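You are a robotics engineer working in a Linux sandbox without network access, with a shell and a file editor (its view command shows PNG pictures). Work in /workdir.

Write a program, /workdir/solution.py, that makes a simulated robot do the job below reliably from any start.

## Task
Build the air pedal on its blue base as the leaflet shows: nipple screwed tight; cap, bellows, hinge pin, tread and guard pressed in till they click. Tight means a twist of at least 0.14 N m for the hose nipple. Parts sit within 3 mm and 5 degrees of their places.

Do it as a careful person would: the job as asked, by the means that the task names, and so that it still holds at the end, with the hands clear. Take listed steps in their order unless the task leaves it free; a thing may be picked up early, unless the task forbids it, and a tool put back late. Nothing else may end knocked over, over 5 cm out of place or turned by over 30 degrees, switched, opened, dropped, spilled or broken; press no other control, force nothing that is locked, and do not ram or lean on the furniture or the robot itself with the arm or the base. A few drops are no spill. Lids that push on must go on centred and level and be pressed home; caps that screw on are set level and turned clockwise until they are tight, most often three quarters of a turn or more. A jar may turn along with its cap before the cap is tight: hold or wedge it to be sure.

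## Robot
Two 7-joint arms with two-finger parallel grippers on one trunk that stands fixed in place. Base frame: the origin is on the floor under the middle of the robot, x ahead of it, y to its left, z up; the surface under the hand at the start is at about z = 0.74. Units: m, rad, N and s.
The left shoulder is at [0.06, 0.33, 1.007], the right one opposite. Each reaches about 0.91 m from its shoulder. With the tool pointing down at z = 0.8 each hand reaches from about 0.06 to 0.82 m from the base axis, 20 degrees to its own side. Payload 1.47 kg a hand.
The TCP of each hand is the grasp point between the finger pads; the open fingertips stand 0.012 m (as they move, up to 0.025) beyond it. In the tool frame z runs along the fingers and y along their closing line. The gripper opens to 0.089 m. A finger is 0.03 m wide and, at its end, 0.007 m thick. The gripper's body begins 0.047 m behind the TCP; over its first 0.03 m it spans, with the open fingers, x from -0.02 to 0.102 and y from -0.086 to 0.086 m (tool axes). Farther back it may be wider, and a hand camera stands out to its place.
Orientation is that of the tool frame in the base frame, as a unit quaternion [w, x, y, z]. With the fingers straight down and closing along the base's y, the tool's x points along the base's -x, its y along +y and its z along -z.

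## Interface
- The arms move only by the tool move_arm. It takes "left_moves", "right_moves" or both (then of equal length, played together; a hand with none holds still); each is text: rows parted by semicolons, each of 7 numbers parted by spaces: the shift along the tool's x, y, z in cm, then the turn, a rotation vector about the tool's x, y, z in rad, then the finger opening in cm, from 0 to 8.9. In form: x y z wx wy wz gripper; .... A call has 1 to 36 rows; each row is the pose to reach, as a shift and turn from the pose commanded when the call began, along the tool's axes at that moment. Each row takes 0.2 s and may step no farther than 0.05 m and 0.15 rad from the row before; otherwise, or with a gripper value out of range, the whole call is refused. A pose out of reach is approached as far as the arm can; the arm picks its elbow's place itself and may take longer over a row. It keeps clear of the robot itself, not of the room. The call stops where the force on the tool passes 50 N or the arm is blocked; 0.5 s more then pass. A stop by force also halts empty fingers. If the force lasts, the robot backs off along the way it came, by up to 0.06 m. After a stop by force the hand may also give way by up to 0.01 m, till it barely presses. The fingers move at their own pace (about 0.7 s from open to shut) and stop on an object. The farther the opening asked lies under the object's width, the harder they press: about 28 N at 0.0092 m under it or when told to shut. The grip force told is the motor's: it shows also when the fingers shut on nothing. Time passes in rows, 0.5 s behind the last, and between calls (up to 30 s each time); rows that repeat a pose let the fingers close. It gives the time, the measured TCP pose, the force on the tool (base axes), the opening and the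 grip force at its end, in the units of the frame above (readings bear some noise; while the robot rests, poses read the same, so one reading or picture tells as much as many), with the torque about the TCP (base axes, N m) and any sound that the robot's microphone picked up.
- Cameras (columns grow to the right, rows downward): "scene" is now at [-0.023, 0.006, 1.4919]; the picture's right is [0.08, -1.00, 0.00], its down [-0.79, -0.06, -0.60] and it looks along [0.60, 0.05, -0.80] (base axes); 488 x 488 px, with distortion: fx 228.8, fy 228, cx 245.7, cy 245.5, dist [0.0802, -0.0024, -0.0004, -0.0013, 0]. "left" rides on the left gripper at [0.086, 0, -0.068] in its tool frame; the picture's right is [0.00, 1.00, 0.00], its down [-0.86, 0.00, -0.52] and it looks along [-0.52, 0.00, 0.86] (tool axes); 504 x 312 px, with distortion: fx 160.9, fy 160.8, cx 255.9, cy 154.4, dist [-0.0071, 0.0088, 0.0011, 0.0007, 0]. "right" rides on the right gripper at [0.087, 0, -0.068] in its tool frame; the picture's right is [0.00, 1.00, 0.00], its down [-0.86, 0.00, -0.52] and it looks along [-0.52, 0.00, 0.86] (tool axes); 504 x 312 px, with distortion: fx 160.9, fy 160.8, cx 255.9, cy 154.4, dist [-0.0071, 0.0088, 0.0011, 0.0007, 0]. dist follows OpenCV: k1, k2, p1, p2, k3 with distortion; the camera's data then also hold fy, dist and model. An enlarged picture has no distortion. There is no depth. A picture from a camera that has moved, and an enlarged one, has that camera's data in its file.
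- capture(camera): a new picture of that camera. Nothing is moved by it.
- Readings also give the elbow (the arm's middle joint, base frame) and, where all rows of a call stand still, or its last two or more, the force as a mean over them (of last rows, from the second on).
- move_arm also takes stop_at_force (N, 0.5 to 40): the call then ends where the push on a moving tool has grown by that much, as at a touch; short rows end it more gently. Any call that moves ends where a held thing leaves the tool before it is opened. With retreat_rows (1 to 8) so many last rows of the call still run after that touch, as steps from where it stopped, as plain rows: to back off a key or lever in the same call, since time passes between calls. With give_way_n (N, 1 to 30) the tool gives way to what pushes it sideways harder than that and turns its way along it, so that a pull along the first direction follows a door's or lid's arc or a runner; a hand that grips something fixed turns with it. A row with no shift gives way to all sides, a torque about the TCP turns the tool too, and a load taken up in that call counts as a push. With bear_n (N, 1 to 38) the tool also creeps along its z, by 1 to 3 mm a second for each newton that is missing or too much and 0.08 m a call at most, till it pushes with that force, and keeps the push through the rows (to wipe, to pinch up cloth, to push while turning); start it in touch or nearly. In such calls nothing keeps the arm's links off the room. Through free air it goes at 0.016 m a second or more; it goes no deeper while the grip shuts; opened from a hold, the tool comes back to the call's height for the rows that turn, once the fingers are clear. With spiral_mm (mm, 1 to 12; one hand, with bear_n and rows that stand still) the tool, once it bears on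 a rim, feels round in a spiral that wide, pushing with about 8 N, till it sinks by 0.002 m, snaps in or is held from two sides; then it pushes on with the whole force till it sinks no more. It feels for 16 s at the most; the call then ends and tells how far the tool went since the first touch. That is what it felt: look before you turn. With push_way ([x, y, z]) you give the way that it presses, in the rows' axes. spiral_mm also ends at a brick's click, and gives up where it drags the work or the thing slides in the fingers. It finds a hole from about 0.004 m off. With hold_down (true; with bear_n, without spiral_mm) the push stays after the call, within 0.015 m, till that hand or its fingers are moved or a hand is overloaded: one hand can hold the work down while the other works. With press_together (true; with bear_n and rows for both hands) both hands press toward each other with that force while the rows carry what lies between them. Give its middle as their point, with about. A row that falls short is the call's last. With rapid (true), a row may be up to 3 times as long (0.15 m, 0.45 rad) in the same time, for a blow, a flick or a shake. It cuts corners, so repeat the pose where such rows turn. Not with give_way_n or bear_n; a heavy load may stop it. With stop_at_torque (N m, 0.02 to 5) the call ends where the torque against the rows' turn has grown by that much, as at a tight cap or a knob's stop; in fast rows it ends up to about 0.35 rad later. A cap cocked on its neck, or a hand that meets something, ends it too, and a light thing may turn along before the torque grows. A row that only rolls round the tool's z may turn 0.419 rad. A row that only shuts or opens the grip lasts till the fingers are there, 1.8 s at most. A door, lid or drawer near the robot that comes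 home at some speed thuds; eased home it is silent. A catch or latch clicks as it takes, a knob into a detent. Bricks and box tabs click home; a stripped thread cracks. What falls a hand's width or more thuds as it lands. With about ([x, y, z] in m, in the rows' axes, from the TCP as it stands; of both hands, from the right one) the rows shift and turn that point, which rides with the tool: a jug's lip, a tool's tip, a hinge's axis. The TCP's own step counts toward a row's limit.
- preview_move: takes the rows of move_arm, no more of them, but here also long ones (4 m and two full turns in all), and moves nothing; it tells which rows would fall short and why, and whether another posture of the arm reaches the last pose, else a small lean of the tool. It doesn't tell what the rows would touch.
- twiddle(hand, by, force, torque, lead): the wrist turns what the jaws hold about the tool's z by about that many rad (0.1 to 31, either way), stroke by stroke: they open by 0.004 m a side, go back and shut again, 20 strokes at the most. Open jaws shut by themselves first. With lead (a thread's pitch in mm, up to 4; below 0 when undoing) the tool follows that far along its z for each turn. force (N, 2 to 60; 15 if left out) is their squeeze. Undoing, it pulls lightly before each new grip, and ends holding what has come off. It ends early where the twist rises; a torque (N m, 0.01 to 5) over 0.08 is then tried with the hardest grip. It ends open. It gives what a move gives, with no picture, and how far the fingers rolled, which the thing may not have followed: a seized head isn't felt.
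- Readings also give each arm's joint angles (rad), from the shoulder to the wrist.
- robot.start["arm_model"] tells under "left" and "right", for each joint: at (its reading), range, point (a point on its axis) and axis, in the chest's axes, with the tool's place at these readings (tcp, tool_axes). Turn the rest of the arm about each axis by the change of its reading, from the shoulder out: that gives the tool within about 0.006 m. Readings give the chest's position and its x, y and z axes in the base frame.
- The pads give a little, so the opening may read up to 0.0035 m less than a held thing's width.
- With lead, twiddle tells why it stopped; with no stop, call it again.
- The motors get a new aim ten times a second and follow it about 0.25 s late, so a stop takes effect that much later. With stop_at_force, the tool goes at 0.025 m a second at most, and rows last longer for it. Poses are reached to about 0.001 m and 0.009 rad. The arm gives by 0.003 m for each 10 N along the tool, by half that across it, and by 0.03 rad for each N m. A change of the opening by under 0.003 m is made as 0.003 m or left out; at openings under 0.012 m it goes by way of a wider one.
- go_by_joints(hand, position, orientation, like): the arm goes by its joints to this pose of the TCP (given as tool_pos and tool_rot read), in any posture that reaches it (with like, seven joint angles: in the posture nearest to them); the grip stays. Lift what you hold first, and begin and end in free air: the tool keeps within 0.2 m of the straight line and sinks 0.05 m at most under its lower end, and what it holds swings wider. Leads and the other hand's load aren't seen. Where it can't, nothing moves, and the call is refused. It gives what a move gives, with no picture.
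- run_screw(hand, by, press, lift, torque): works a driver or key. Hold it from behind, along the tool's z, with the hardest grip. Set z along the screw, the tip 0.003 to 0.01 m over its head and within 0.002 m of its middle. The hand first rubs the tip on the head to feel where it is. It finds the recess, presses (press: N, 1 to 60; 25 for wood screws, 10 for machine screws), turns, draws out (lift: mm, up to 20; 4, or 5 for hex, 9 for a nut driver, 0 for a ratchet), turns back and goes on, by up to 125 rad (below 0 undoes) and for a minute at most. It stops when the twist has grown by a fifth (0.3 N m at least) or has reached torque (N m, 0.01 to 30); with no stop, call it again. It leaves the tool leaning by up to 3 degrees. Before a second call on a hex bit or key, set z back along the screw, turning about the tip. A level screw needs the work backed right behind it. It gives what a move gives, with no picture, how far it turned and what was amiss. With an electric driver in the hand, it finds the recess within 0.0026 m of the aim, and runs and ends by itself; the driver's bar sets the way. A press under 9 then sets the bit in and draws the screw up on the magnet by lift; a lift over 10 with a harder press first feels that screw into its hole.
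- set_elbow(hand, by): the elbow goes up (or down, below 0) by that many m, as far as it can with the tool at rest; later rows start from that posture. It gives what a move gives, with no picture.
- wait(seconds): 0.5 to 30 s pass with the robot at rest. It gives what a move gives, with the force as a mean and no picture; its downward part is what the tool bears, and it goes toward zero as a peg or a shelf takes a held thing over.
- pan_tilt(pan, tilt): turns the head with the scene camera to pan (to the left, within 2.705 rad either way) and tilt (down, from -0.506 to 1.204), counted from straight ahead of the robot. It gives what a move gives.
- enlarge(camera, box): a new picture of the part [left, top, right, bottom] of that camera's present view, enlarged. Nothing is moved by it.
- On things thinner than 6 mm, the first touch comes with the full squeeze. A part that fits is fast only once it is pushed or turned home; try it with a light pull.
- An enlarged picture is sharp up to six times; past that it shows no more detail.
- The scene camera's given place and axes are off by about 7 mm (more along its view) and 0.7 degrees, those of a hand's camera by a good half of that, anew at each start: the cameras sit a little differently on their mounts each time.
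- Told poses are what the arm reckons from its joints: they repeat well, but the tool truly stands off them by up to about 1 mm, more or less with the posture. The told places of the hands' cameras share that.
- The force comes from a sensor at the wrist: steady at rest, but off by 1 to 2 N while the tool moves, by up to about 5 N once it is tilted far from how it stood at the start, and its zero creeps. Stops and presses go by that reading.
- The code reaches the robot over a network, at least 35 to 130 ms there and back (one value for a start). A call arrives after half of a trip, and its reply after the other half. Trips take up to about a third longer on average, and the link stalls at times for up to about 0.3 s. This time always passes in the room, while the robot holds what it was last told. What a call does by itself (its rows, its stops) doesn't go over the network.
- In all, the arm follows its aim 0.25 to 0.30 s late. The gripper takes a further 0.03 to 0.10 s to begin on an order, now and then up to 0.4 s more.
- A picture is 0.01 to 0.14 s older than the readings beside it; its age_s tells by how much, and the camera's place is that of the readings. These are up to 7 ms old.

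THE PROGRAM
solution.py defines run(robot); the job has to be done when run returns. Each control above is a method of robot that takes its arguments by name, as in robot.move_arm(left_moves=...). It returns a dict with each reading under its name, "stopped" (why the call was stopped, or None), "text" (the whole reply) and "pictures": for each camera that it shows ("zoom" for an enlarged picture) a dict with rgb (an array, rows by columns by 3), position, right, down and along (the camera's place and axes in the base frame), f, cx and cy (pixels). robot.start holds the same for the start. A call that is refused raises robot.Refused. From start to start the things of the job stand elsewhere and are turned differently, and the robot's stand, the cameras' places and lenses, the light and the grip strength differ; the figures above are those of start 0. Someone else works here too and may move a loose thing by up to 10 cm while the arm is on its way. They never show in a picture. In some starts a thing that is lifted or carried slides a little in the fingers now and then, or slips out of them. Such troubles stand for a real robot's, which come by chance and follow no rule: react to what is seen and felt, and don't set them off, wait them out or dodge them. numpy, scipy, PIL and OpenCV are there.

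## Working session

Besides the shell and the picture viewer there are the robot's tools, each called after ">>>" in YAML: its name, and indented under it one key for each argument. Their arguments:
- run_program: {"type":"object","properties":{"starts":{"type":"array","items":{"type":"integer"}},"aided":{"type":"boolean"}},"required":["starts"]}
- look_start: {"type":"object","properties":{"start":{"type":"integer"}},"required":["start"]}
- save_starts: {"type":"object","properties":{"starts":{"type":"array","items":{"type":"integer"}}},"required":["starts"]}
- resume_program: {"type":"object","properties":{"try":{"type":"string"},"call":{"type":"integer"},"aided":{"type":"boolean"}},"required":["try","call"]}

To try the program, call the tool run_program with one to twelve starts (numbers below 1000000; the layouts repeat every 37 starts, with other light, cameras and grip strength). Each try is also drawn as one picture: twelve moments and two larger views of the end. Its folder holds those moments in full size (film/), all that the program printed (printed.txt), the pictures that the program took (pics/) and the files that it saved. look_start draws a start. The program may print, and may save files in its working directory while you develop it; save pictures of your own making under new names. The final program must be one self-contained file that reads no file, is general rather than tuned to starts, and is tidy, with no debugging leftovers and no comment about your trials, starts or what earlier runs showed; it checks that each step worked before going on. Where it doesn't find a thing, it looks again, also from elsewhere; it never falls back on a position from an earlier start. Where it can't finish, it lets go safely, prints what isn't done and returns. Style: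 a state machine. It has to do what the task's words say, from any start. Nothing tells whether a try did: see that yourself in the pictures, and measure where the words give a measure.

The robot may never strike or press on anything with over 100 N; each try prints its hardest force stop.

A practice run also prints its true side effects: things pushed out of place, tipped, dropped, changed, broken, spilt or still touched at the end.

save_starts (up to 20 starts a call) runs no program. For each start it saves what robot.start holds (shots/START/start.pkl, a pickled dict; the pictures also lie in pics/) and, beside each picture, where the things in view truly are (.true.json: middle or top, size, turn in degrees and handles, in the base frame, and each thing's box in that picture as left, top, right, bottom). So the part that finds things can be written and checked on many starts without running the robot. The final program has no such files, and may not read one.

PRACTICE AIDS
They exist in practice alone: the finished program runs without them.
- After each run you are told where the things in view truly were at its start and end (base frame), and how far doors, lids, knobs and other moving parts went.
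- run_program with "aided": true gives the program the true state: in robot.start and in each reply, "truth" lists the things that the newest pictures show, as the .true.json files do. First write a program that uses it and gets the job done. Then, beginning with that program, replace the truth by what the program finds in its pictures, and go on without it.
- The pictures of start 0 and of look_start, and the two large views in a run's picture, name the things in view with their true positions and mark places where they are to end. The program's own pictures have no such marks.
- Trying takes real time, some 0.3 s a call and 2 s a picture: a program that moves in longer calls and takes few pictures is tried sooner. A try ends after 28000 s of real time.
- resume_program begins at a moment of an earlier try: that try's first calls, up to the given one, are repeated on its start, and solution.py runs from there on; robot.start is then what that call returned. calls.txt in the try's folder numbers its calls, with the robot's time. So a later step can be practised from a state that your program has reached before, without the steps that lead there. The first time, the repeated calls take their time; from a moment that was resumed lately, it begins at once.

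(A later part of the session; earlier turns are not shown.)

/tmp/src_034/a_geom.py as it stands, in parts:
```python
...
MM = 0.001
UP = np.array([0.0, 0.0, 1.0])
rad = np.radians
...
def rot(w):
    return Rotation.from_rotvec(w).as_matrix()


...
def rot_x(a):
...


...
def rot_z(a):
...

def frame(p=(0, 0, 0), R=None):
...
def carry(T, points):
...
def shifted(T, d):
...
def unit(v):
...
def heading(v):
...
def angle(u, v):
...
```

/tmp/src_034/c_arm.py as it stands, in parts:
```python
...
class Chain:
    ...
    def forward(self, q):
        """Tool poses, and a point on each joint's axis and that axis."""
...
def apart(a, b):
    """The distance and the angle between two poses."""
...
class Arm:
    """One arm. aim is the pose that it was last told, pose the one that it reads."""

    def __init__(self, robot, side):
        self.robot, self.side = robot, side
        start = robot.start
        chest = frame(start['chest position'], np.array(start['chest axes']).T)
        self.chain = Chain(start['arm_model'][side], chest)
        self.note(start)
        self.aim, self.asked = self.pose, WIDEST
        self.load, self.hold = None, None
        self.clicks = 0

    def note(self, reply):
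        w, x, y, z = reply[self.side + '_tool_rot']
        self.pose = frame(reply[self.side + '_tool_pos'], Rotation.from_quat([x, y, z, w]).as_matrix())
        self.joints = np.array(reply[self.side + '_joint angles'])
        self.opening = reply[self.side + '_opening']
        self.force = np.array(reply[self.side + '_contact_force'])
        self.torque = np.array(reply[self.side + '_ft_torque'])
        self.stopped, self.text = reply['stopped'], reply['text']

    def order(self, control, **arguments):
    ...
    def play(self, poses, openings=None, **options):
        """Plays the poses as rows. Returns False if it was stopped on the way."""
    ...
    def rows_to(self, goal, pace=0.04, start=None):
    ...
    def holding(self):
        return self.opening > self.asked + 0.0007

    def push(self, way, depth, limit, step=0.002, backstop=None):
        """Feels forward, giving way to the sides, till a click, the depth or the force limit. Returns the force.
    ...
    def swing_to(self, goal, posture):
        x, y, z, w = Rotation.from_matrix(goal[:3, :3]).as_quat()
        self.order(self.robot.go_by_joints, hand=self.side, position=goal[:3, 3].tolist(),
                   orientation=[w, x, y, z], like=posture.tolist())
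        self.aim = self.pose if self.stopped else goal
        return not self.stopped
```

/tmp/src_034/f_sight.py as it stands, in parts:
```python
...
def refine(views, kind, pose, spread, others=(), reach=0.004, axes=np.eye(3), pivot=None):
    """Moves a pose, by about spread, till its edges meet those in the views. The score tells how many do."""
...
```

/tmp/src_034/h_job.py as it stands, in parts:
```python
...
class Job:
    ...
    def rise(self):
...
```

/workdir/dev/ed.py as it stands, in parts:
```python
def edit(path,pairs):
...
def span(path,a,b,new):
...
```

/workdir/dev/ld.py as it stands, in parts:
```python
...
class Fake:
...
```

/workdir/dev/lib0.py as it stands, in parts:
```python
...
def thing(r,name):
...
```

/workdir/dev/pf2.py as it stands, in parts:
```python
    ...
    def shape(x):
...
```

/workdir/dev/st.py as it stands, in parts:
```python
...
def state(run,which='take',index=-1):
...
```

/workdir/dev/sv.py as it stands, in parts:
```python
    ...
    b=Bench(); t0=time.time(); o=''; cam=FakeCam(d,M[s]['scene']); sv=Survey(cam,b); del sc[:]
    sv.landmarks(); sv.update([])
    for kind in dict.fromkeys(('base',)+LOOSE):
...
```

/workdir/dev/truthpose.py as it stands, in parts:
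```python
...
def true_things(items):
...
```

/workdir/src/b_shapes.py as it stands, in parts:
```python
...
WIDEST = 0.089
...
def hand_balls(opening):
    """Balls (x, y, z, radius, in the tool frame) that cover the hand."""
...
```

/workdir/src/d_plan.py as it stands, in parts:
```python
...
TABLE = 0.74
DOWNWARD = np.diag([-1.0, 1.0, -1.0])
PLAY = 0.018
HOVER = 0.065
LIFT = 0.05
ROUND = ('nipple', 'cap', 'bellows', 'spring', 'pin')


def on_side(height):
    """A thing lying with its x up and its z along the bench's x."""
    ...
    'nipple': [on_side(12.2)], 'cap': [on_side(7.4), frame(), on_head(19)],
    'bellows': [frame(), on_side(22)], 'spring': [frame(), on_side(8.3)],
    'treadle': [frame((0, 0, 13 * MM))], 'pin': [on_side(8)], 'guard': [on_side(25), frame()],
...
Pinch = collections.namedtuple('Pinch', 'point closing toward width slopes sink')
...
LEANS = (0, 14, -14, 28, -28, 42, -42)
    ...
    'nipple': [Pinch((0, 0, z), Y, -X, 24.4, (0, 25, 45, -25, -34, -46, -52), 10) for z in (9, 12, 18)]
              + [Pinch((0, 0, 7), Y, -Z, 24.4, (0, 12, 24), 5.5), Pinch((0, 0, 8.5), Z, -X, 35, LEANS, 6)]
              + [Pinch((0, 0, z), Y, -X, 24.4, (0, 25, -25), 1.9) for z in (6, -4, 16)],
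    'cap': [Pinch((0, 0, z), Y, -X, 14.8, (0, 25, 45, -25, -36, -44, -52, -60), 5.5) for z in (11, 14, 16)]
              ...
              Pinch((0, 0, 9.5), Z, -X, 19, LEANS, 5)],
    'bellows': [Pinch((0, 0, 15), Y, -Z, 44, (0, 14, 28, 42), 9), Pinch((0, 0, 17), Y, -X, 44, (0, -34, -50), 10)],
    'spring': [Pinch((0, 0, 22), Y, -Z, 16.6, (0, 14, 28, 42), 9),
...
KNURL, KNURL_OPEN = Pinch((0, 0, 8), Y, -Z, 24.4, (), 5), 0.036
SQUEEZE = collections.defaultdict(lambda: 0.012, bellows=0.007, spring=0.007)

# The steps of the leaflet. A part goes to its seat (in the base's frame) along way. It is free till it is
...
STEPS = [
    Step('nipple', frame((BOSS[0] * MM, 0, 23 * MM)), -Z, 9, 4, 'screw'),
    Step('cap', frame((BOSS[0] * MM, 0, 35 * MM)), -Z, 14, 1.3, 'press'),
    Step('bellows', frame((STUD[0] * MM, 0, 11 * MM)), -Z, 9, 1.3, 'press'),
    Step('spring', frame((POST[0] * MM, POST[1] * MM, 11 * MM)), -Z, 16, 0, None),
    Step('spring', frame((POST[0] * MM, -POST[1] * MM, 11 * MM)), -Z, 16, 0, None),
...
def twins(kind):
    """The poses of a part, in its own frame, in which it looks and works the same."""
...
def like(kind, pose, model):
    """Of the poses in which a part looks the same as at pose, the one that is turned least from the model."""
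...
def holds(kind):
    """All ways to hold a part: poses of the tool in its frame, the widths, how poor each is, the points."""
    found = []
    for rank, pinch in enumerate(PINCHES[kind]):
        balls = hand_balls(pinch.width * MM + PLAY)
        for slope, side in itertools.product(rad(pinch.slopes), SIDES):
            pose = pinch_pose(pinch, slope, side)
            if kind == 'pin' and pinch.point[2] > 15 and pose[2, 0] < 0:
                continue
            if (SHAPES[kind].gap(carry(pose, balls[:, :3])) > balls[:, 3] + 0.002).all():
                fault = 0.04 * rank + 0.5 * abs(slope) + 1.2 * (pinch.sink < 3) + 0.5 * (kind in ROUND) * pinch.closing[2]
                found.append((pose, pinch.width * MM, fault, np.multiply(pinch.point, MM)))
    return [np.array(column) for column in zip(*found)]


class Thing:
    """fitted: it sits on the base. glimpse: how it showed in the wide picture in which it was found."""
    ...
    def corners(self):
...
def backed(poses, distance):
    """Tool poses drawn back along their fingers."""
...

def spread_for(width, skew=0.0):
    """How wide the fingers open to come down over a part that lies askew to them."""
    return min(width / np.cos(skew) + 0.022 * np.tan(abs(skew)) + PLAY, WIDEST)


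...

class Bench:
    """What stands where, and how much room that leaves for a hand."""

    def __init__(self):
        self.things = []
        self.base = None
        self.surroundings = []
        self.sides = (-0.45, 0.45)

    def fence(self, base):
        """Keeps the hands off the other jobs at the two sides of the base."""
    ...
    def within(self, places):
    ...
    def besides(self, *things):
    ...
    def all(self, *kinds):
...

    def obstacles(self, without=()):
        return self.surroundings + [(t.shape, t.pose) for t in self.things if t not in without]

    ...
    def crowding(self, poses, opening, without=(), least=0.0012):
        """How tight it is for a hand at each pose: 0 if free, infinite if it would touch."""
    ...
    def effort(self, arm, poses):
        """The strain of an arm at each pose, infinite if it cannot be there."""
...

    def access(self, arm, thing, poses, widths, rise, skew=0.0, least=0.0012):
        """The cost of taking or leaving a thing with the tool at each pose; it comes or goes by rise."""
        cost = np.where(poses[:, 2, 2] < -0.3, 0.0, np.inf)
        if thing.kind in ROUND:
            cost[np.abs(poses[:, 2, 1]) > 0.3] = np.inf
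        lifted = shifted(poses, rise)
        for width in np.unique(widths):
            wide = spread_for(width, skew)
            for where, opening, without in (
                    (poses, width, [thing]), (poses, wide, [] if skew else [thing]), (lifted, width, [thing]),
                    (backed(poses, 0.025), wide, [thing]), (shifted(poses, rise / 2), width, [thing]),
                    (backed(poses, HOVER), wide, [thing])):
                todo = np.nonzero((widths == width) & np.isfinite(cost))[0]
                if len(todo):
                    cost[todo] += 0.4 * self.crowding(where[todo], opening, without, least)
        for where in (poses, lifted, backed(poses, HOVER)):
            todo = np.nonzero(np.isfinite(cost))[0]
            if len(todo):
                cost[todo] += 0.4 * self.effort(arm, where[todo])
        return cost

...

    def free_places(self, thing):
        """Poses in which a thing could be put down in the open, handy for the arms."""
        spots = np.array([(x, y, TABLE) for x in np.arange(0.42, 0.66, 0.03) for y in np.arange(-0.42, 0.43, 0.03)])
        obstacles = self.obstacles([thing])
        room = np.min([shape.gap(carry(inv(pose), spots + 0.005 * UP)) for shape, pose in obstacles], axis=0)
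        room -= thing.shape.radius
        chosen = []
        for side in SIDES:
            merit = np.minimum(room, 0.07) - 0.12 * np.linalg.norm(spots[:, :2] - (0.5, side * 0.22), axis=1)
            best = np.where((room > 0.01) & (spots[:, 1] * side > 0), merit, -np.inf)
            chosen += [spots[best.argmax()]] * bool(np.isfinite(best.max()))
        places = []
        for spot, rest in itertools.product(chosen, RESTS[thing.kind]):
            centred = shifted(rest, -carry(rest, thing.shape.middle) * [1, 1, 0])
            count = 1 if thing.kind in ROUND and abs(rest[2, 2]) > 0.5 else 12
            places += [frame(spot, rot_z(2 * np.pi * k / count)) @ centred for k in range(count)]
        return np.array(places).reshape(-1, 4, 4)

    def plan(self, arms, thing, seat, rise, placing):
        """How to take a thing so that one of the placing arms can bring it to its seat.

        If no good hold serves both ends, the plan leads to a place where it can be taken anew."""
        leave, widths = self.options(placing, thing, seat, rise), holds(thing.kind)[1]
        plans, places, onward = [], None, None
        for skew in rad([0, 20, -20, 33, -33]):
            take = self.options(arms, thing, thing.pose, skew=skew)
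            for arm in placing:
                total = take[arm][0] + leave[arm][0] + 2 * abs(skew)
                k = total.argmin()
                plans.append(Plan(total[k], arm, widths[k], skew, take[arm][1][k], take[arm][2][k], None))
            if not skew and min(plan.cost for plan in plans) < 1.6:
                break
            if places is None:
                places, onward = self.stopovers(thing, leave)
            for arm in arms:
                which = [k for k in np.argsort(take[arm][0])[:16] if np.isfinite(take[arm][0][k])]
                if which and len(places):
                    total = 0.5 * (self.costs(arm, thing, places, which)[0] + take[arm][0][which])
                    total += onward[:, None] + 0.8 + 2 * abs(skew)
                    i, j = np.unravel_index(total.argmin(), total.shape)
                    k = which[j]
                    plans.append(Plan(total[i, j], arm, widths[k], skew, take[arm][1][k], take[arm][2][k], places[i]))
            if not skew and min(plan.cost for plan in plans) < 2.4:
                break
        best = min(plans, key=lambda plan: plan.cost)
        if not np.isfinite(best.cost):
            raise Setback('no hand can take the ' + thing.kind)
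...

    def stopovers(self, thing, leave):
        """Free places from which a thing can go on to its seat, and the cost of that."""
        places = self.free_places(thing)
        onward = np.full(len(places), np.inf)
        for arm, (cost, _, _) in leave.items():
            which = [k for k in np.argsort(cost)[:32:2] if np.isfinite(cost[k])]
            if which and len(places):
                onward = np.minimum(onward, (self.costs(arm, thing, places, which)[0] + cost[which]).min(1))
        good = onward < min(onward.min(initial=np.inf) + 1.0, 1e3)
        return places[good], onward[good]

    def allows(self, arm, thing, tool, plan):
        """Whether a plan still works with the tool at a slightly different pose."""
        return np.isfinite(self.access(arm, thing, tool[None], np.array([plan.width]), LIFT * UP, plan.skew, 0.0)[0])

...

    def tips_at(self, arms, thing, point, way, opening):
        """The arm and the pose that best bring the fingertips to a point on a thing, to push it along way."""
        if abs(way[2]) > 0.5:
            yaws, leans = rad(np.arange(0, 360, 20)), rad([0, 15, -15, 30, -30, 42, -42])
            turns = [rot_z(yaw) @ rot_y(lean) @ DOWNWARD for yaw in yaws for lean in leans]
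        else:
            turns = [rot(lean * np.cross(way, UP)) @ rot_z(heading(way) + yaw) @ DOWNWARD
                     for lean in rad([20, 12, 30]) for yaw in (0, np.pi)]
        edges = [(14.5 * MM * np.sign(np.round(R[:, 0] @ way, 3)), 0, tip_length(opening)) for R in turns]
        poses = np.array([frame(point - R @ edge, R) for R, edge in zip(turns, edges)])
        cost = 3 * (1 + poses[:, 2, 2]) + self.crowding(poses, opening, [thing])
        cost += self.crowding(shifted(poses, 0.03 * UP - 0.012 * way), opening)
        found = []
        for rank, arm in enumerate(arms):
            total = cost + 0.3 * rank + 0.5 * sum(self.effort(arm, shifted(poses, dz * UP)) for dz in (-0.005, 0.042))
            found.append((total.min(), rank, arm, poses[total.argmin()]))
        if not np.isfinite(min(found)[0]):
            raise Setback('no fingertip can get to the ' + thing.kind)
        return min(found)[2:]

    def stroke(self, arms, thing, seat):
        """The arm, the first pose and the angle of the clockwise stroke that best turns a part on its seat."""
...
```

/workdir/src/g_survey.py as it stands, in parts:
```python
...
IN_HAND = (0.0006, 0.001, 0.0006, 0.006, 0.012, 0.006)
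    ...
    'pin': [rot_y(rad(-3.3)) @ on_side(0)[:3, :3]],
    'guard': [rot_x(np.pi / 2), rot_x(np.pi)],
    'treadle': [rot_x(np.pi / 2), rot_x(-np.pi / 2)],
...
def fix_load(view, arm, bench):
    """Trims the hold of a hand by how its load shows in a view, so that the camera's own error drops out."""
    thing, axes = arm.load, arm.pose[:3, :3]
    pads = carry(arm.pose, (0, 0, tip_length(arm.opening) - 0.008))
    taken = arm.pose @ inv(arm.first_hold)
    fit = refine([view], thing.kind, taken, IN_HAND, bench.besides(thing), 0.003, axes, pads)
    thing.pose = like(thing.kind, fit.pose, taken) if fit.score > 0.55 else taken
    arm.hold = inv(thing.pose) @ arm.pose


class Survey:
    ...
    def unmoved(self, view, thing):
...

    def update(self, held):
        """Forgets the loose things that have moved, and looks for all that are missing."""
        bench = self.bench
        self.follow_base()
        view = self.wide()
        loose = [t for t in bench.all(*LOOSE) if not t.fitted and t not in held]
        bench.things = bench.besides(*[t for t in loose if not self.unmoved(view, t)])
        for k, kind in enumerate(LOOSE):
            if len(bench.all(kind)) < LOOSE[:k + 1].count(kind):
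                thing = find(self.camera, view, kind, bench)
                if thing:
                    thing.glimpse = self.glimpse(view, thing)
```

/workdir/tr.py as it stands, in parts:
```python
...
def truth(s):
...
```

View /tmp/m.png

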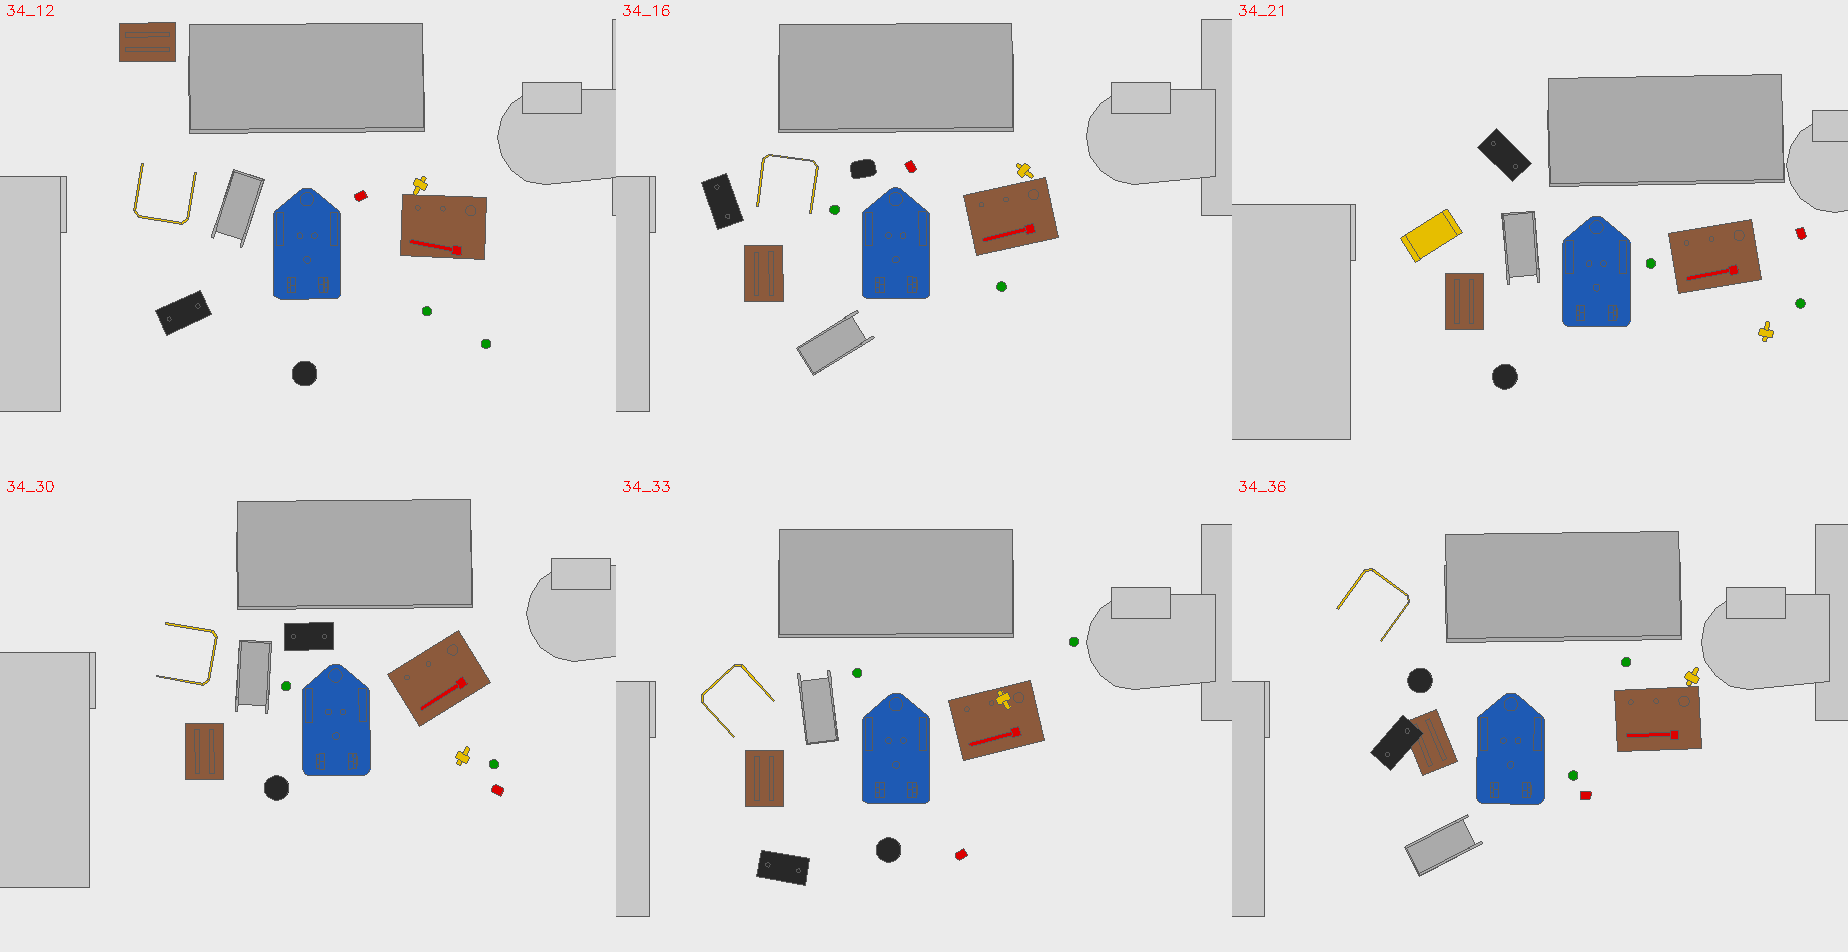

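```bash
cd /workdir; cat > /tmp/e1.py <<'EOF'
exec(open('/workdir/dev/ed.py').read())
edit('c_arm.py',[
('''    """One arm. aim is the pose that it was last told, pose the one that it reads."""
''','''    """One arm. aim is the pose that it was last told, pose the one that it reads.

    load is the thing in its fingers and hold the tool's pose in that thing's frame."""
'''),
('''        self.load, self.hold = None, None
''','''        self.load = self.hold = self.first_hold = self.span = None
'''),
('''        self.opening = reply[self.side + '_opening']
''','''        self.opening, self.squeeze = reply[self.side + '_opening'], reply[self.side + '_grasp_force']
'''),
('''        return self.opening > self.asked + 0.0007
''','''        return self.squeeze > 1.2 and self.opening > 0.0015

    def take_up(self, thing, hold, span):
        self.load, self.hold, self.first_hold, self.span = thing, hold, hold, span
'''),
('''        x, y, z, w = Rotation.from_matrix(goal[:3, :3]).as_quat()
        self.order(self.robot.go_by_joints, hand=self.side, position=goal[:3, 3].tolist(),
                   orientation=[w, x, y, z], like=posture.tolist())
''','''        """Goes by the joints to a pose; where the robot declines that, in rows along the same way."""
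        x, y, z, w = Rotation.from_matrix(goal[:3, :3]).as_quat()
        try:
            self.order(self.robot.go_by_joints, hand=self.side, position=goal[:3, 3].tolist(),
                       orientation=[w, x, y, z], like=posture.tolist())
        except Setback:
            rows = [self.aim]
            for pose in [*self.chain.forward(np.linspace(self.joints, posture, 9))[0][1:-1], goal]:
                rows += self.rows_to(pose, start=rows[-1])
            return self.play(rows[1:] + [goal]) and apart(self.pose, goal)[0] < 0.005
'''),
])
edit('d_plan.py',[
("""    'bellows': [frame(), on_side(22)], 'spring'""","""    'bellows': [frame()], 'spring'"""),
("""Z, -X, 35, LEANS, 6)]
              + [Pinch((0, 0, z), Y, -X, 24.4, (0, 25, -25), 1.9) for z in (6, -4, 16)],""","""Z, -X, 35, LEANS, 6)],"""),
("""    'bellows': [Pinch((0, 0, 15), Y, -Z, 44, (0, 14, 28, 42), 9), Pinch((0, 0, 17), Y, -X, 44, (0, -34, -50), 10)],""",
 """    'bellows': [Pinch((0, 0, 15), Y, -Z, 44, (0, 14, 28, 42), 9), Pinch((0, 0, 17), Y, -X, 44, (0, -34, -50), 10)],"""),
("""SQUEEZE = collections.defaultdict(lambda: 0.012, bellows=0.007, spring=0.007)
""","""
# How far under a part's width the fingers are told to shut, and how far they may then read under it.
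SQUEEZE = collections.defaultdict(lambda: 0.012, bellows=0.011, spring=0.007)
SQUASH = collections.defaultdict(lambda: 0.003, bellows=0.011, tread=0.007)
"""),
("""            if kind == 'pin' and pinch.point[2] > 15 and pose[2, 0] < 0:
                continue
""",""),
("""0.04 * rank + 0.5 * abs(slope) + 1.2 * (pinch.sink < 3) + 0.5""","""0.04 * rank + 0.5 * abs(slope) + 0.5"""),
("""found.append((pose, pinch.width * MM, fault, np.multiply(pinch.point, MM)))""","""found.append((pose, pinch.width * MM, fault))"""),
("""the widths, how poor each is, the points.""","""the widths, and how poor each is."""),
("""        self.sides = (-0.45, 0.45)
""","""        self.sides = (-0.45, 0.45)
        self.shunned = []
"""),
('''    """What stands where, and how much room that leaves for a hand."""''','''    """What stands where, and how much room that leaves for a hand. shunned: tool poses that did not work."""'''),
("""    def obstacles(self, without=()):""","""    def forget(self, *things):
        self.things = self.besides(*things)

    def obstacles(self, without=()):"""),
("""                     for lean in rad([20, 12, 30]) for yaw in (0, np.pi)]""","""                     for lean in rad([20, 12, 30])]"""),
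("""rot_z(heading(way) + yaw) @ DOWNWARD""","""rot_z(heading(way)) @ DOWNWARD"""),
])
span('d_plan.py','def spread_for(','class Bench:','''def spread_for(width):
    return min(width + PLAY, WIDEST)


# tool is where the hand takes the part, and hold that pose in the part's frame.
Plan = collections.namedtuple('Plan', 'cost arm width tool hold stopover')


''')
span('d_plan.py','    def access(','    def free_places(','''    def access(self, arm, thing, poses, widths, rise, least=0.0012):
        """The cost of taking or leaving a thing with the tool at each pose; it comes or goes by rise."""
        cost = np.where(poses[:, 2, 2] < -0.3, 0.0, np.inf)
        if thing.kind in ROUND:
            cost[np.abs(poses[:, 2, 1]) > 0.3] = np.inf
        if abs(unit(rise)[2]) < 0.5:
            # Hand and camera stay behind a part that goes in sideways: the other hand stands ahead of it.
            cost[(poses[:, :3, 0] @ unit(rise) < 0) | (poses[:, :3, 2] @ unit(rise) > 0.1)] = np.inf
        for pose in self.shunned:
            cost += 1.5 * ((np.linalg.norm(poses[:, :3, 3] - pose[:3, 3], axis=1) < 0.012)
                           & (np.einsum('nij,ij->n', poses[:, :3, :3], pose[:3, :3]) > 2.92))
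        lifted = shifted(poses, rise)
        for width in np.unique(widths):
            wide = spread_for(width)
            for where, opening, without in (
                    (poses, width, [thing]), (poses, wide, []), (lifted, width, [thing]),
                    (backed(poses, 0.025), wide, [thing]), (shifted(poses, rise / 2), width, [thing]),
                    (backed(poses, HOVER), wide, [thing])):
                todo = np.nonzero((widths == width) & np.isfinite(cost))[0]
                if len(todo):
                    cost[todo] += 0.4 * self.crowding(where[todo], opening, without, least)
        for where in (poses, lifted, backed(poses, HOVER)):
            todo = np.nonzero(np.isfinite(cost))[0]
            if len(todo):
                cost[todo] += 0.4 * self.effort(arm, where[todo])
        return cost

    def costs(self, arm, thing, places, which, rise=LIFT * UP):
        """For a thing at each of the places and each chosen hold: the least cost, that tool pose, that hold."""
        poses, widths, _ = holds(thing.kind)
        alike = twins(thing.kind)[None]
        grips = np.broadcast_to(alike @ poses[which, None], (len(places), len(which)) + alike.shape[1:])
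        tools = places[:, None, None] @ grips
        widths = np.broadcast_to(widths[which][None, :, None], tools.shape[:3])
        cost = self.access(arm, thing, tools.reshape(-1, 4, 4), widths.ravel(), rise).reshape(tools.shape[:3])
        best = cost.argmin(2)[..., None, None, None]
        return cost.min(2), np.take_along_axis(tools, best, 2)[:, :, 0], np.take_along_axis(grips, best, 2)[:, :, 0]

    def options(self, arms, thing, place, rise=LIFT * UP):
        """For each arm: the cost of every hold of a thing at a place, the tool poses and the holds."""
        faults = holds(thing.kind)[2]
        found = {}
        for arm in arms:
            cost, tools, grips = self.costs(arm, thing, place[None], np.arange(len(faults)), rise)
            found[arm] = cost[0] + faults / 2, tools[0], grips[0]
        return found

''')
span('d_plan.py','    def plan(','    def stopovers(','''    def plan(self, arms, thing, seat, rise, placing):
        """How to take a thing so that one of the placing arms can bring it to its seat; at worst at infinite cost.

        If no good hold serves both ends, the plan leads to a place where it can be taken anew."""
        leave, take = self.options(placing, thing, seat, rise), self.options(arms, thing, thing.pose)
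        plans, widths = [], holds(thing.kind)[1]
        for arm in placing:
            cost, tools, grips = take[arm]
            k = (cost + leave[arm][0]).argmin()
            plans.append(Plan(cost[k] + leave[arm][0][k], arm, widths[k], tools[k], grips[k], None))
        if min(plan.cost for plan in plans) > 1.6:
            places, onward = self.stopovers(thing, leave)
            for arm, (cost, tools, grips) in take.items():
                which = [k for k in np.argsort(cost)[:16] if np.isfinite(cost[k])]
                if which and len(places):
                    total = 0.5 * (self.costs(arm, thing, places, which)[0] + cost[which]) + onward[:, None] + 0.8
                    i, j = np.unravel_index(total.argmin(), total.shape)
                    plans.append(Plan(total[i, j], arm, widths[which[j]], tools[which[j]], grips[which[j]], places[i]))
        return min(plans, key=lambda plan: plan.cost)

''')
edit('d_plan.py',[("LIFT * UP, plan.skew, 0.0)[0])","LIFT * UP, 0.0)[0])"),
('''    def tips_at(''','''    def slides(self, thing):
        """The ways (m) by which a thing can slide along the table without running into another."""
        rim, found = np.insert(carry(thing.pose, thing.shape.rim), 3, 0.0, axis=1), []
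        lengths = np.arange(0, 0.101, 0.0125)
        for yaw in rad(np.arange(0, 360, 30)):
            way = rot_z(yaw) @ X
            gaps = self.gaps(rim + lengths[:, None, None] * np.r_[way, 0], [thing])[:, 1:]
            free = (gaps > np.minimum(gaps[0] - 0.001, 0.003)).all(1)
            free &= self.within(thing.middle + lengths[:, None] * way)
            found += [length * way for length in lengths[np.cumprod(free) > 0][2::2]]
        return found

    def pushing(self, arm, thing, slide):
        """The cost and the first pose of the best way for shut fingers to slide a thing."""
        way, balls = unit(slide), hand_balls(0.0)
        outward = unit(np.cross(thing.middle - arm.chain.points[0], UP))
        low, high = thing.corners[:, 2].min(), thing.corners[:, 2].max()
        poses = []
        for lean, yaw, height in itertools.product((0, 15, 30, 42), range(0, 360, 45), (0.003, 0.012)):
            R = rot(rad(lean) * outward) @ rot_z(heading(way) + rad(yaw)) @ DOWNWARD
            centres = balls[:, :3] @ R.T
            bottom = (centres[:, 2] - balls[:, 3]).min()
            reaching = centres[:, 2] - balls[:, 3] - bottom < high - low - height
            if height < 0.55 * (high - low):
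                front = centres[reaching] @ way + balls[reaching, 3]
                nose = centres[reaching][front > front.max() - 0.002].mean(0)
                rear = ((thing.middle - thing.corners) @ way).max()
                place = thing.middle - nose - way * (rear + RUN_UP + front.max() - nose @ way)
                poses.append(frame((*place[:2], low + height - bottom), R))
        poses = np.array(poses)
        cost = 2 * (1 + poses[:, 2, 2]) + self.crowding(shifted(poses, 0.03 * UP), 0.0)
        for share in (0, 0.5, 1):
            cost += 0.4 * self.crowding(shifted(poses, share * (slide + RUN_UP * way)), 0.0, [thing])
        for shift in (0 * UP, LIFT * UP, slide):
            cost += 0.4 * self.effort(arm, shifted(poses, shift))
        return cost.min(), poses[cost.argmin()]

    def shove(self, arms, thing):
        """The arm, the first pose and the slide that best bring a thing to where it can be taken; or None."""
        found, start = [], thing.pose
        for slide in self.slides(thing):
            pushes = [(*self.pushing(arm, thing, slide), arm) for arm in arms]
            cost, pose, arm = min(pushes, key=lambda push: push[0])
            if np.isfinite(cost):
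                thing.pose = shifted(start, slide)
                take = min(costs.min() for costs, _, _ in self.options(arms, thing, thing.pose).values())
                far = min(np.linalg.norm(thing.middle - other.chain.points[0]) for other in arms)
                thing.pose = start
                found.append((min(take, 3) + 0.3 * cost + 12 * far + 8 * np.linalg.norm(slide), arm, pose, slide))
        return min(found, key=lambda shove: shove[0])[1:] if found else None

    def tips_at('''),
("LIFT = 0.05\n","LIFT = 0.05\nRUN_UP = 0.006\n"),
])
edit('g_survey.py',[
("""    'guard': [rot_x(np.pi / 2), rot_x(np.pi)],""","""    'bellows': [on_side(0)[:3, :3]],
    'guard': [rot_x(np.pi / 2), rot_x(np.pi)],"""),
("""        bench.things = bench.besides(*[t for t in loose if not self.unmoved(view, t)])""","""        bench.forget(*[t for t in loose if not self.unmoved(view, t)])"""),
("""    def update(self, held):""","""    def update(self):"""),
(""" if not t.fitted and t not in held]""",""" if not t.fitted]"""),
("""    fit = refine([view], thing.kind, taken, IN_HAND, bench.besides(thing), 0.003, axes, pads)
    thing.pose = like(thing.kind, fit.pose, taken) if fit.score > 0.55 else taken
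""","""    fit = refine([view], thing.kind, taken, IN_HAND, bench.besides(thing), 0.003, axes, pads)
    squashed = arm.opening < arm.span - 0.0015
    thing.pose = taken if squashed or fit.score < 0.55 else like(thing.kind, fit.pose, taken)
"""),
])
EOF
python3 /tmp/e1.py; sed -i 's/sv.update(\[\])/sv.update()/' dev/sv.py
cat > dev/planall.py <<'EOF'
exec(open('/workdir/dev/ld.py').read())
BASES={11:(0.644,0.05),18:(0.694,0.05),25:(0.644,0.0),30:(0.644,-0.05)}
def world(s):
    it=truth(s); th=true_things(it)
    if not any(t.kind=='base' for t in th): th.append(Thing('base',frame((*BASES[s],TABLE))))
    b=Bench(); b.things=th; base=b.base=[t for t in th if t.kind=='base'][0]; b.fence(base)
    L=[t for t in it if t['name']=='leaflet']
    if L: R=rot_z(rad(L[0]['yaw']+90)); th.append(Thing('leaflet',frame(np.array([*L[0]['centre'][:2],TABLE])-R@[0.095,0,0],R)))
    else:
        far=[carry(t.pose,t.shape.corners) for t in th]; far=np.vstack(far); far=far[np.abs(far[:,1]-base.pose[1,3])<0.22]
        th.append(Thing('leaflet',frame((max(base.pose[0,3]+0.175,far[:,0].max()+0.008),base.pose[1,3],TABLE))))
    return b,base
def desc(T):
    return 'tilt %3d yaw %4d cam%s'%(np.degrees(angle(T[:3,2],-UP)),np.degrees(heading(-T[:3,0])),'^' if T[2,0]>0.01 else 'v')
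def dry(b,arms,first=0):
    out=[]; base=b.base
    for st in STEPS[first:]:
        kind=st.kind; c=[t for t in b.all(kind) if not t.fitted]
        if not c: out.append(kind+'?'); continue
        t=c[0]; seat=base.pose@st.seat; rel=shifted(seat,-st.way*(st.hang)*MM); rise=-st.way*(st.clear+(5 if kind=='pin' else 35))*MM; pl=arms if kind!='pin' else arms[1:]
        o=kind[:3]+kind[6:7]
        for _ in range(4):
            p=b.plan(arms,t,rel,rise,pl); o+=' %s%.1f'%(p.arm.side[0],p.cost)
            if p.cost>4:
                t0=time.time(); s=b.shove(arms,t)
                if s: o+=' SHOVE(%s %s %s %.0fs)'%(s[0].side[0],np.round(s[2][:2]*1000),desc(s[1]),time.time()-t0); t.pose=shifted(t.pose,s[2]); continue
                o+=' NOSHOVE'; break
            if p.stopover is None: break
            t.pose=p.stopover
        t.pose=seat; t.fitted=True
        try:
            if st.fasten=='screw': a,ps,sw=b.stroke(arms,t,seat); o+=' s%s%d/%d'%(a.side[0],np.degrees(sw),np.degrees(angle(ps[:3,2],-UP)))
            if st.fasten=='press':
                a,T=b.tips_at(pl,t,carry(shifted(seat,-st.way*0.0053),[0,0,t.shape.corners[:,2].max()]),st.way,0.0 if kind in('cap','pin') else 0.013); o+=' p%d'%np.degrees(angle(T[:3,2],-UP)+0.01) if T[2,2]>-0.99 else ''
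            if kind=='pin': a,T=b.tips_at(arms[:1],base,carry(base.pose,np.array([-74,37,28])*MM),-Y,0.013); o+=' b'+desc(T)[5:8]
        except Setback as e: o+=' NOFAST'
        out.append(o)
    return '|'.join(out)
if __name__=='__main__':
  for s in map(int,sys.argv[1:]):
    r=Fake(s); arms=[Arm(r,'left'),Arm(r,'right')]; b,base=world(s); t0=time.time(); o=dry(b,arms)
    print(s,'%.0fs'%(time.time()-t0),o,flush=True)
EOF
cat > /tmp/t2.py <<'EOF'
import sys; __name__='x'; names=sys.argv[1:]
exec(open('/workdir/dev/st.py').read()); exec(open('/workdir/dev/planall.py').read())
for r in names:
    b,arms=state(r,'take',0); print(r,dry(b,list(arms)),flush=True)
EOF
export OMP_NUM_THREADS=1; (python3 /tmp/t2.py 34_12 34_21 34_33 > /tmp/a.txt 2>&1 & python3 /tmp/t2.py 34_16 34_30 34_36 > /tmp/b.txt 2>&1; wait); cat /tmp/a.txt /tmp/b.txt
```

```text
34_12 nip linf SHOVE(r [ 13. -22.] tilt  15 yaw -104 cam^ 11s) r1.0 sl130/23|cap l1.3 p15|bels l0.0|spr l0.4|spr l0.8|tree l0.0|pin r0.1 p12 b 12|tre l0.4|gua l0.7 p15
34_21 nip r0.8 sr150/0|cap r1.1 p15|bels l0.0|spr r0.4|spr l0.8|tree l0.0|pin r1.4 r0.2 p12 b 12|tre linf SHOVE(l [-65.  38.] tilt  42 yaw  146 cam^ 10s) l0.7|gua l0.2 p15
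34_33 nip r1.7 l0.8 sl150/0|cap l1.2|bels l0.0|spr r0.5|spr l0.8|tree l0.2|pin rinf SHOVE(r [-87. -50.] tilt   0 yaw -104 camv 11s) r0.1 p12 b 12|tre r0.6|gua l1.0 l0.1
34_16 nip linf SHOVE(r [ 13. -22.] tilt  15 yaw   75 camv 9s) r1.3 sl130/12|cap r1.9 l1.0 p15|bels linf SHOVE(l [-43.  25.] tilt  30 yaw  148 cam^ 8s) linf SHOVE(l [ -0. -25.] tilt  15 yaw -179 cam^ 4s) linf SHOVE(l [ 0. 25.] tilt  15 yaw   45 camv 4s) linf SHOVE(l [ -0. -25.] tilt  15 yaw -179 cam^ 4s)|spr l0.4|spr l0.8|tree r0.1|pin rinf SHOVE(r [-43. -25.] tilt  42 yaw  -23 camv 8s) r1.3 r0.2 p12 b 12|tre l0.4|gua l1.3 l0.7
34_30 nip r0.8 sr130/11|cap r1.7 l1.0 p30|bels l0.0|spr r0.4|spr l0.8|tree l0.1|pin rinf SHOVE(r [-13. -22.] tilt  42 yaw  -38 camv 8s) rinf SHOVE(r [-25. -43.] tilt  42 yaw  -38 camv 9s) r0.1 p12 b 12|tre linf SHOVE(r [-50.  87.] tilt  30 yaw  160 cam^ 5s) l0.8|gua l0.8 p15
34_36 nip r1.8 l0.8 sl150/0|cap r1.1|bels l0.0|spr l0.4|spr r0.9|tree l0.0|pin r0.6 p12 b 12|tre l1.5 l0.4|gua l1.4 l0.7
```

```bash
cd /workdir; grep -h 'confirm_state' runs/034_*/log.txt | awk '{k=$4; a[k]=a[k]" "$5} END{for(k in a) print k, a[k]}'; echo; grep -h '^   load' runs/034_*/log.txt | awk '{k=$3; split($4,s,"/"); a[k]=a[k]" "s[1]} END{for(k in a) print k, a[k]}'; echo;  grep -h 'take_state' runs/034_*/log.txt | awk '{k=$4; a[k]=a[k]" "$5} END{for(k in a) print k, a[k]}'; grep -v '^     ' runs/034_start2/log.txt | tail -75 | cut -c1-170
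```

```text
treadle  0.90 0.88 0.91 0.88 0.89 0.93
cap  0.90 0.92 0.74 0.00 0.80 0.92 0.92 0.91 0.71 0.00 0.92 0.00 0.90 0.99 0.86 0.00
bellows  0.64 0.66 0.59 0.66 0.67 0.66 0.69 0.69 0.65 0.77 0.69 0.80
nipple  0.85 0.78 0.39 0.35 0.37 0.87 0.80 0.88 0.77 0.35 0.82 0.34 0.31 0.30 0.89 0.74 0.37 0.75 0.34 0.84 0.36 0.80 0.85 0.83
pin  0.50 0.00 0.65
spring  0.93 0.92 0.93 0.91 0.93 0.93 0.88 0.91 0.94 0.90 0.82 0.91

treadle  0.73 0.78 0.77 0.79 0.79 0.81 0.92 0.88 0.81 0.91 0.93 0.92
cap  0.92 0.87 0.78 0.80 0.84 0.72 0.88 0.73 0.59 0.76 0.92 0.94 0.87 0.83 0.86 0.75 0.72 0.73 0.82 0.83
bellows  0.51 0.50 0.52 0.53 0.52 0.51 0.56 0.53 0.53 0.51 0.55 0.50 0.58 0.57 0.52 0.50 0.50 0.53 0.49 0.52 0.58 0.56 0.55 0.66 0.54 0.62 0.60 0.54 0.61
nipple  0.73 0.77 0.84 0.67 0.52 0.86 0.71 0.71 0.85 0.68 0.75 0.55 0.73 0.87 0.61 0.60 0.85 0.58 0.82 0.77 0.79 0.66 0.55 0.75 0.82 0.78 0.74 0.55 0.74 0.81 0.74 0.57 0.75 0.85 0.77 0.73
pin  0.76 0.78 0.76 0.78 0.79 0.79 0.54 0.73 0.77 0.78 0.78 0.77 0.80 0.84 0.83 0.75 0.78 0.77 0.80 0.77 0.78 0.82 0.77 0.81 0.75 0.84 0.73 0.77 0.81 0.80 0.83 0.79 0.81 0.77 0.79 0.76 0.78 0.83 0.84 0.77 0.69 0.72
tread  0.70 0.76 0.82
spring  0.67 0.65 0.70 0.60 0.56 0.75 0.66 0.72 0.69 0.80 0.78 0.63 0.61 0.77 0.76 0.71 0.68 0.79 0.78 0.66 0.62 0.64 0.71 0.95 0.64 0.61

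treadle  0.73 0.74 0.76 0.76 0.77 0.80 0.81 0.79 0.81 0.76 0.79 0.80 0.92 0.83
cap  0.91 0.91 0.90 0.82 0.93 0.88 0.86 0.78 0.87 0.90 0.79 0.83 0.94 0.92 0.92 0.93 0.90 0.78 0.88 0.87 0.92 0.83 0.88 0.87
bellows  0.64 0.66 0.64 0.67 0.66 0.67 0.63 0.65 0.66 0.61 0.69 0.69 0.74 0.74 0.74 0.69 0.73 0.73 0.80 0.79
nipple  0.73 0.74 0.84 0.86 0.70 0.74 0.72 0.73 0.72 0.70 0.72 0.72 0.73 0.73 0.71 0.73 0.76 0.75 0.74 0.73 0.75 0.73 0.73 0.68 0.74 0.73 0.73 0.69 0.76 0.76 0.74 0.75 0.76 0.74 0.81 0.83 0.72 0.71 0.70 0.71 0.65 0.67 0.73 0.74 0.69 0.72 0.73 0.74 0.72 0.74 0.75 0.76 0.76 0.76 0.74 0.72 0.75 0.74 0.74 0.76 0.76 0.74 0.78 0.78 0.02 0.70 0.68 0.71 0.73 0.76 0.78 0.44 0.49 0.80 0.74 0.73 0.75 0.73 0.72 0.77 0.76 0.82 0.77 0.75 0.78 0.75 0.77 0.70 0.67
pin  0.61 0.62 0.60 0.58 0.73 0.72 0.69 0.70 0.66 0.69 0.71 0.71 0.60 0.59
tread  0.97 0.94 0.97 0.97 0.97 0.96 0.97 0.89 0.97 0.88 0.97 0.93 0.97 0.97 0.97 0.96 0.97 0.89 0.96 0.96 0.97 0.92 0.96 0.92
spring  0.85 0.84 0.57 0.62 0.82 0.84 0.88 0.91 0.85 0.86 0.86 0.87 0.79 0.77 0.87 0.87 0.90 0.89 0.87 0.87 0.87 0.85 0.84 0.87 0.78 0.82 0.86 0.87
   base v11 scene [0.80] at [695.0 -48.4 740.1] -0.3 moved [0.1 -0.0 0.1][0.1 0.0 -0.0]
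   seek v13 scene board 0.88 at [765.0 -208.0 750.6] moved [0.6 -1.1 -0.1][0.2 -0.0 0.4]
   seek v14 scene rest 0.58 at [567.0 139.2 748.1] moved [-0.0 0.5 0.0][0.0 -0.0 -0.4]
   seek v15 scene guard 1.02 at [843.5 205.7 765.0] moved [2.5 0.2 0.1][0.2 -0.2 0.1]
   seek v16 scene treadle 0.97 at [721.3 71.8 752.9] moved [0.6 -0.2 -0.1][0.1 0.1 0.2]
   seek v17 scene tread 1.07 at [492.8 146.8 755.9] moved [-5.6 -1.5 8.9][-0.1 0.0 -0.7]
   seek v18 scene bellows 1.08 at [525.3 2.9 754.7] moved [5.9 0.0 -7.3][0.3 -90.1 0.0]
   seek v19 scene pin 0.93 at [736.2 -199.9 755.5] moved [0.5 -1.1 -1.0][0.7 0.1 1.7]
   seek v20 scene nipple 0.83 at [640.8 -248.5 752.2] moved [0.3 0.7 0.1][-0.0 0.0 7.1]
   seek v21 scene cap 1.21 at [669.9 -386.1 747.4] moved [0.9 -0.8 -0.1][0.0 -0.0 -1.4]
   seek v22 scene spring 1.22 at [538.1 -323.0 754.8] moved [0.2 -0.1 -0.0][0.0 -0.0 0.0]
   seek v23 scene spring 1.23 at [567.2 -151.5 754.8] moved [-0.0 0.1 0.0][0.0 0.0 0.0]
TAKE step 0 nipple  [calls 18 views 24 real 219s] r tilt 0 yaw -90 camv
   plan nipple right cost 0.77 w 24 skew 0 tilt 51 yaw -171 cam^ 
   seek v24 right nipple 0.89 at [643.9 -249.5 752.4] moved [3.1 -1.0 0.1][0.0 -0.0 -0.7]
   refine v25 take_state nipple 0.78 [-0.2 -0.2 0.5][0.0 -0.1 -0.1]
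   refine v25 take_state nipple 0.78 [-0.1 -0.2 0.3][0.0 -0.1 -0.1]
SEAT step 0 nipple  [calls 26 views 26 real 248s] r tilt 52 yaw -172 cam^
   load v26 nipple 0.68/0.68 in tool [-1.0 0.6 0.5][-0.1 1.2 0.1]
   base v26 right [0.79] at [695.3 -47.8 740.2] -0.4 moved [0.3 0.6 0.1][-0.1 0.1 -0.1]
   load v27 nipple 0.75/0.75 in tool [-0.4 -0.2 0.4][0.0 -0.0 -0.0]
   base v27 right [0.76] at [695.3 -47.9 740.4] -0.4 moved [-0.0 -0.1 0.2][0.0 0.1 0.0]
   push depth 15.0 limit 4 -> went 9.0 side [-0.2 -0.1 0.0] force 6.2 clicks 0
   short 4.7 off [0.1 -0.2 -0.0][0.4 -0.3 -0.0]
CONFIRM step 0 nipple  [calls 43 views 28 real 289s] r tilt 38 yaw 44 camv
   base v28 right [0.82] at [695.5 -48.3 740.1] -0.4 moved [0.2 -0.3 -0.3][0.0 -0.0 -0.0]
   refine v28 confirm_state nipple 0.88 [0.0 -0.0 0.3][-0.5 0.7 0.0]
FASTEN step 0 nipple  [calls 43 views 29 real 291s] r tilt 38 yaw 44 camv
   base v29 right [0.73] at [694.8 -47.8 740.4] -0.3 moved [-0.8 0.4 0.2][0.0 -0.1 0.1]
CONFIRM step 0 nipple  [calls 81 views 30 real 479s] r tilt 36 yaw -102 cam^
   base v30 right [0.71] at [695.2 -47.0 740.1] 1.0 moved [0.5 0.8 -0.2][-0.0 0.1 1.3]
   refine v30 confirm_state nipple 0.77 [0.2 -0.2 0.1][0.1 -1.0 -0.0]
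SURVEY step 1 cap  [calls 81 views 31 real 483s] l tilt 0 yaw 89 camv
   base v31 scene [0.80] at [695.4 -47.0 740.1] 1.0 moved [0.1 -0.0 -0.0][0.0 -0.2 -0.0]
TAKE step 1 cap  [calls 82 views 33 real 491s] l tilt 0 yaw 89 camv
   plan cap right cost 0.98 w 15 skew 0 tilt 52 yaw -166 cam^ 
   seek v33 right cap 1.19 at [673.9 -387.0 747.4] moved [4.0 -0.9 0.0][-0.0 0.0 -0.3]
   refine v34 take_state cap 0.87 [0.2 0.0 -0.2][-0.0 0.0 -0.6]
   refine v34 take_state cap 0.90 [0.1 0.0 -0.2][-0.0 0.1 -0.5]
SEAT step 1 cap  [calls 90 views 35 real 522s] r tilt 51 yaw -167 cam^
!! SETBACK the right arm refused: it found no way there; nothing moved
RECOVER step 1 cap  [calls 91 views 35 real 524s] r tilt 51 yaw -167 cam^
SURVEY step 1 cap  [calls 93 views 35 real 527s] r tilt 51 yaw -167 cam^
!! SETBACK the right arm refused: it found no way there; nothing moved
RECOVER step 1 cap  [calls 94 views 35 real 529s] r tilt 51 yaw -167 cam^
SURVEY step 1 cap  [calls 96 views 35 real 533s] r tilt 51 yaw -167 cam^
!! SETBACK the right arm refused: it found no way there; nothing moved
RECOVER step 1 cap  [calls 97 views 35 real 534s] r tilt 51 yaw -167 cam^
SURVEY step 1 cap  [calls 99 views 35 real 537s] r tilt 51 yaw -167 cam^
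!! SETBACK the right arm refused: it found no way there; nothing moved
RECOVER step 1 cap  [calls 100 views 35 real 538s] r tilt 51 yaw -167 cam^
SURVEY step 1 cap  [calls 102 views 35 real 541s] r tilt 51 yaw -167 cam^
!! SETBACK the right arm refused: it found no way there; nothing moved
RECOVER step 1 cap  [calls 103 views 35 real 542s] r tilt 51 yaw -167 cam^
SURVEY step 1 cap  [calls 105 views 35 real 545s] r tilt 51 yaw -167 cam^
!! SETBACK the right arm refused: it found no way there; nothing moved
RECOVER step 1 cap  [calls 106 views 35 real 546s] r tilt 51 yaw -167 cam^
SURVEY step 1 cap  [calls 108 views 35 real 549s] r tilt 51 yaw -167 cam^
!! SETBACK the right arm refused: it found no way there; nothing moved
RECOVER step 1 cap  [calls 109 views 35 real 549s] r tilt 51 yaw -167 cam^
SURVEY step 1 cap  [calls 111 views 35 real 552s] r tilt 51 yaw -167 cam^
!! SETBACK the right arm refused: it found no way there; nothing moved
RECOVER step 1 cap  [calls 112 views 35 real 553s] r tilt 51 yaw -167 cam^
SURVEY step 1 cap  [calls 114 views 35 real 555s] r tilt 51 yaw -167 cam^
!! SETBACK the right arm refused: it found no way there; nothing moved
RECOVER step 1 cap  [calls 115 views 35 real 556s] r tilt 51 yaw -167 cam^
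SURVEY step 1 cap  [calls 117 views 35 real 560s] r tilt 51 yaw -167 cam^
!! SETBACK the right arm refused: it found no way there; nothing moved
RECOVER step 1 cap  [calls 118 views 35 real 561s] r tilt 51 yaw -167 cam^
SURVEY step 1 cap  [calls 120 views 35 real 565s] r tilt 51 yaw -167 cam^
!! SETBACK the right arm refused: it found no way there; nothing moved
GIVE_UP step 1 cap  [calls 121 views 35 real 566s] r tilt 51 yaw -167 cam^
PUT_DOWN step 1 cap  [calls 121 views 35 real 566s] r tilt 51 yaw -167 cam^
   load v35 cap 0.88/0.88 in tool [0.2 0.3 -1.2][-0.1 -3.4 0.1]
   push depth 15.0 limit 2 -> went 4.7 side [0.3 0.0 0.0] force 4.9 clicks 0
```

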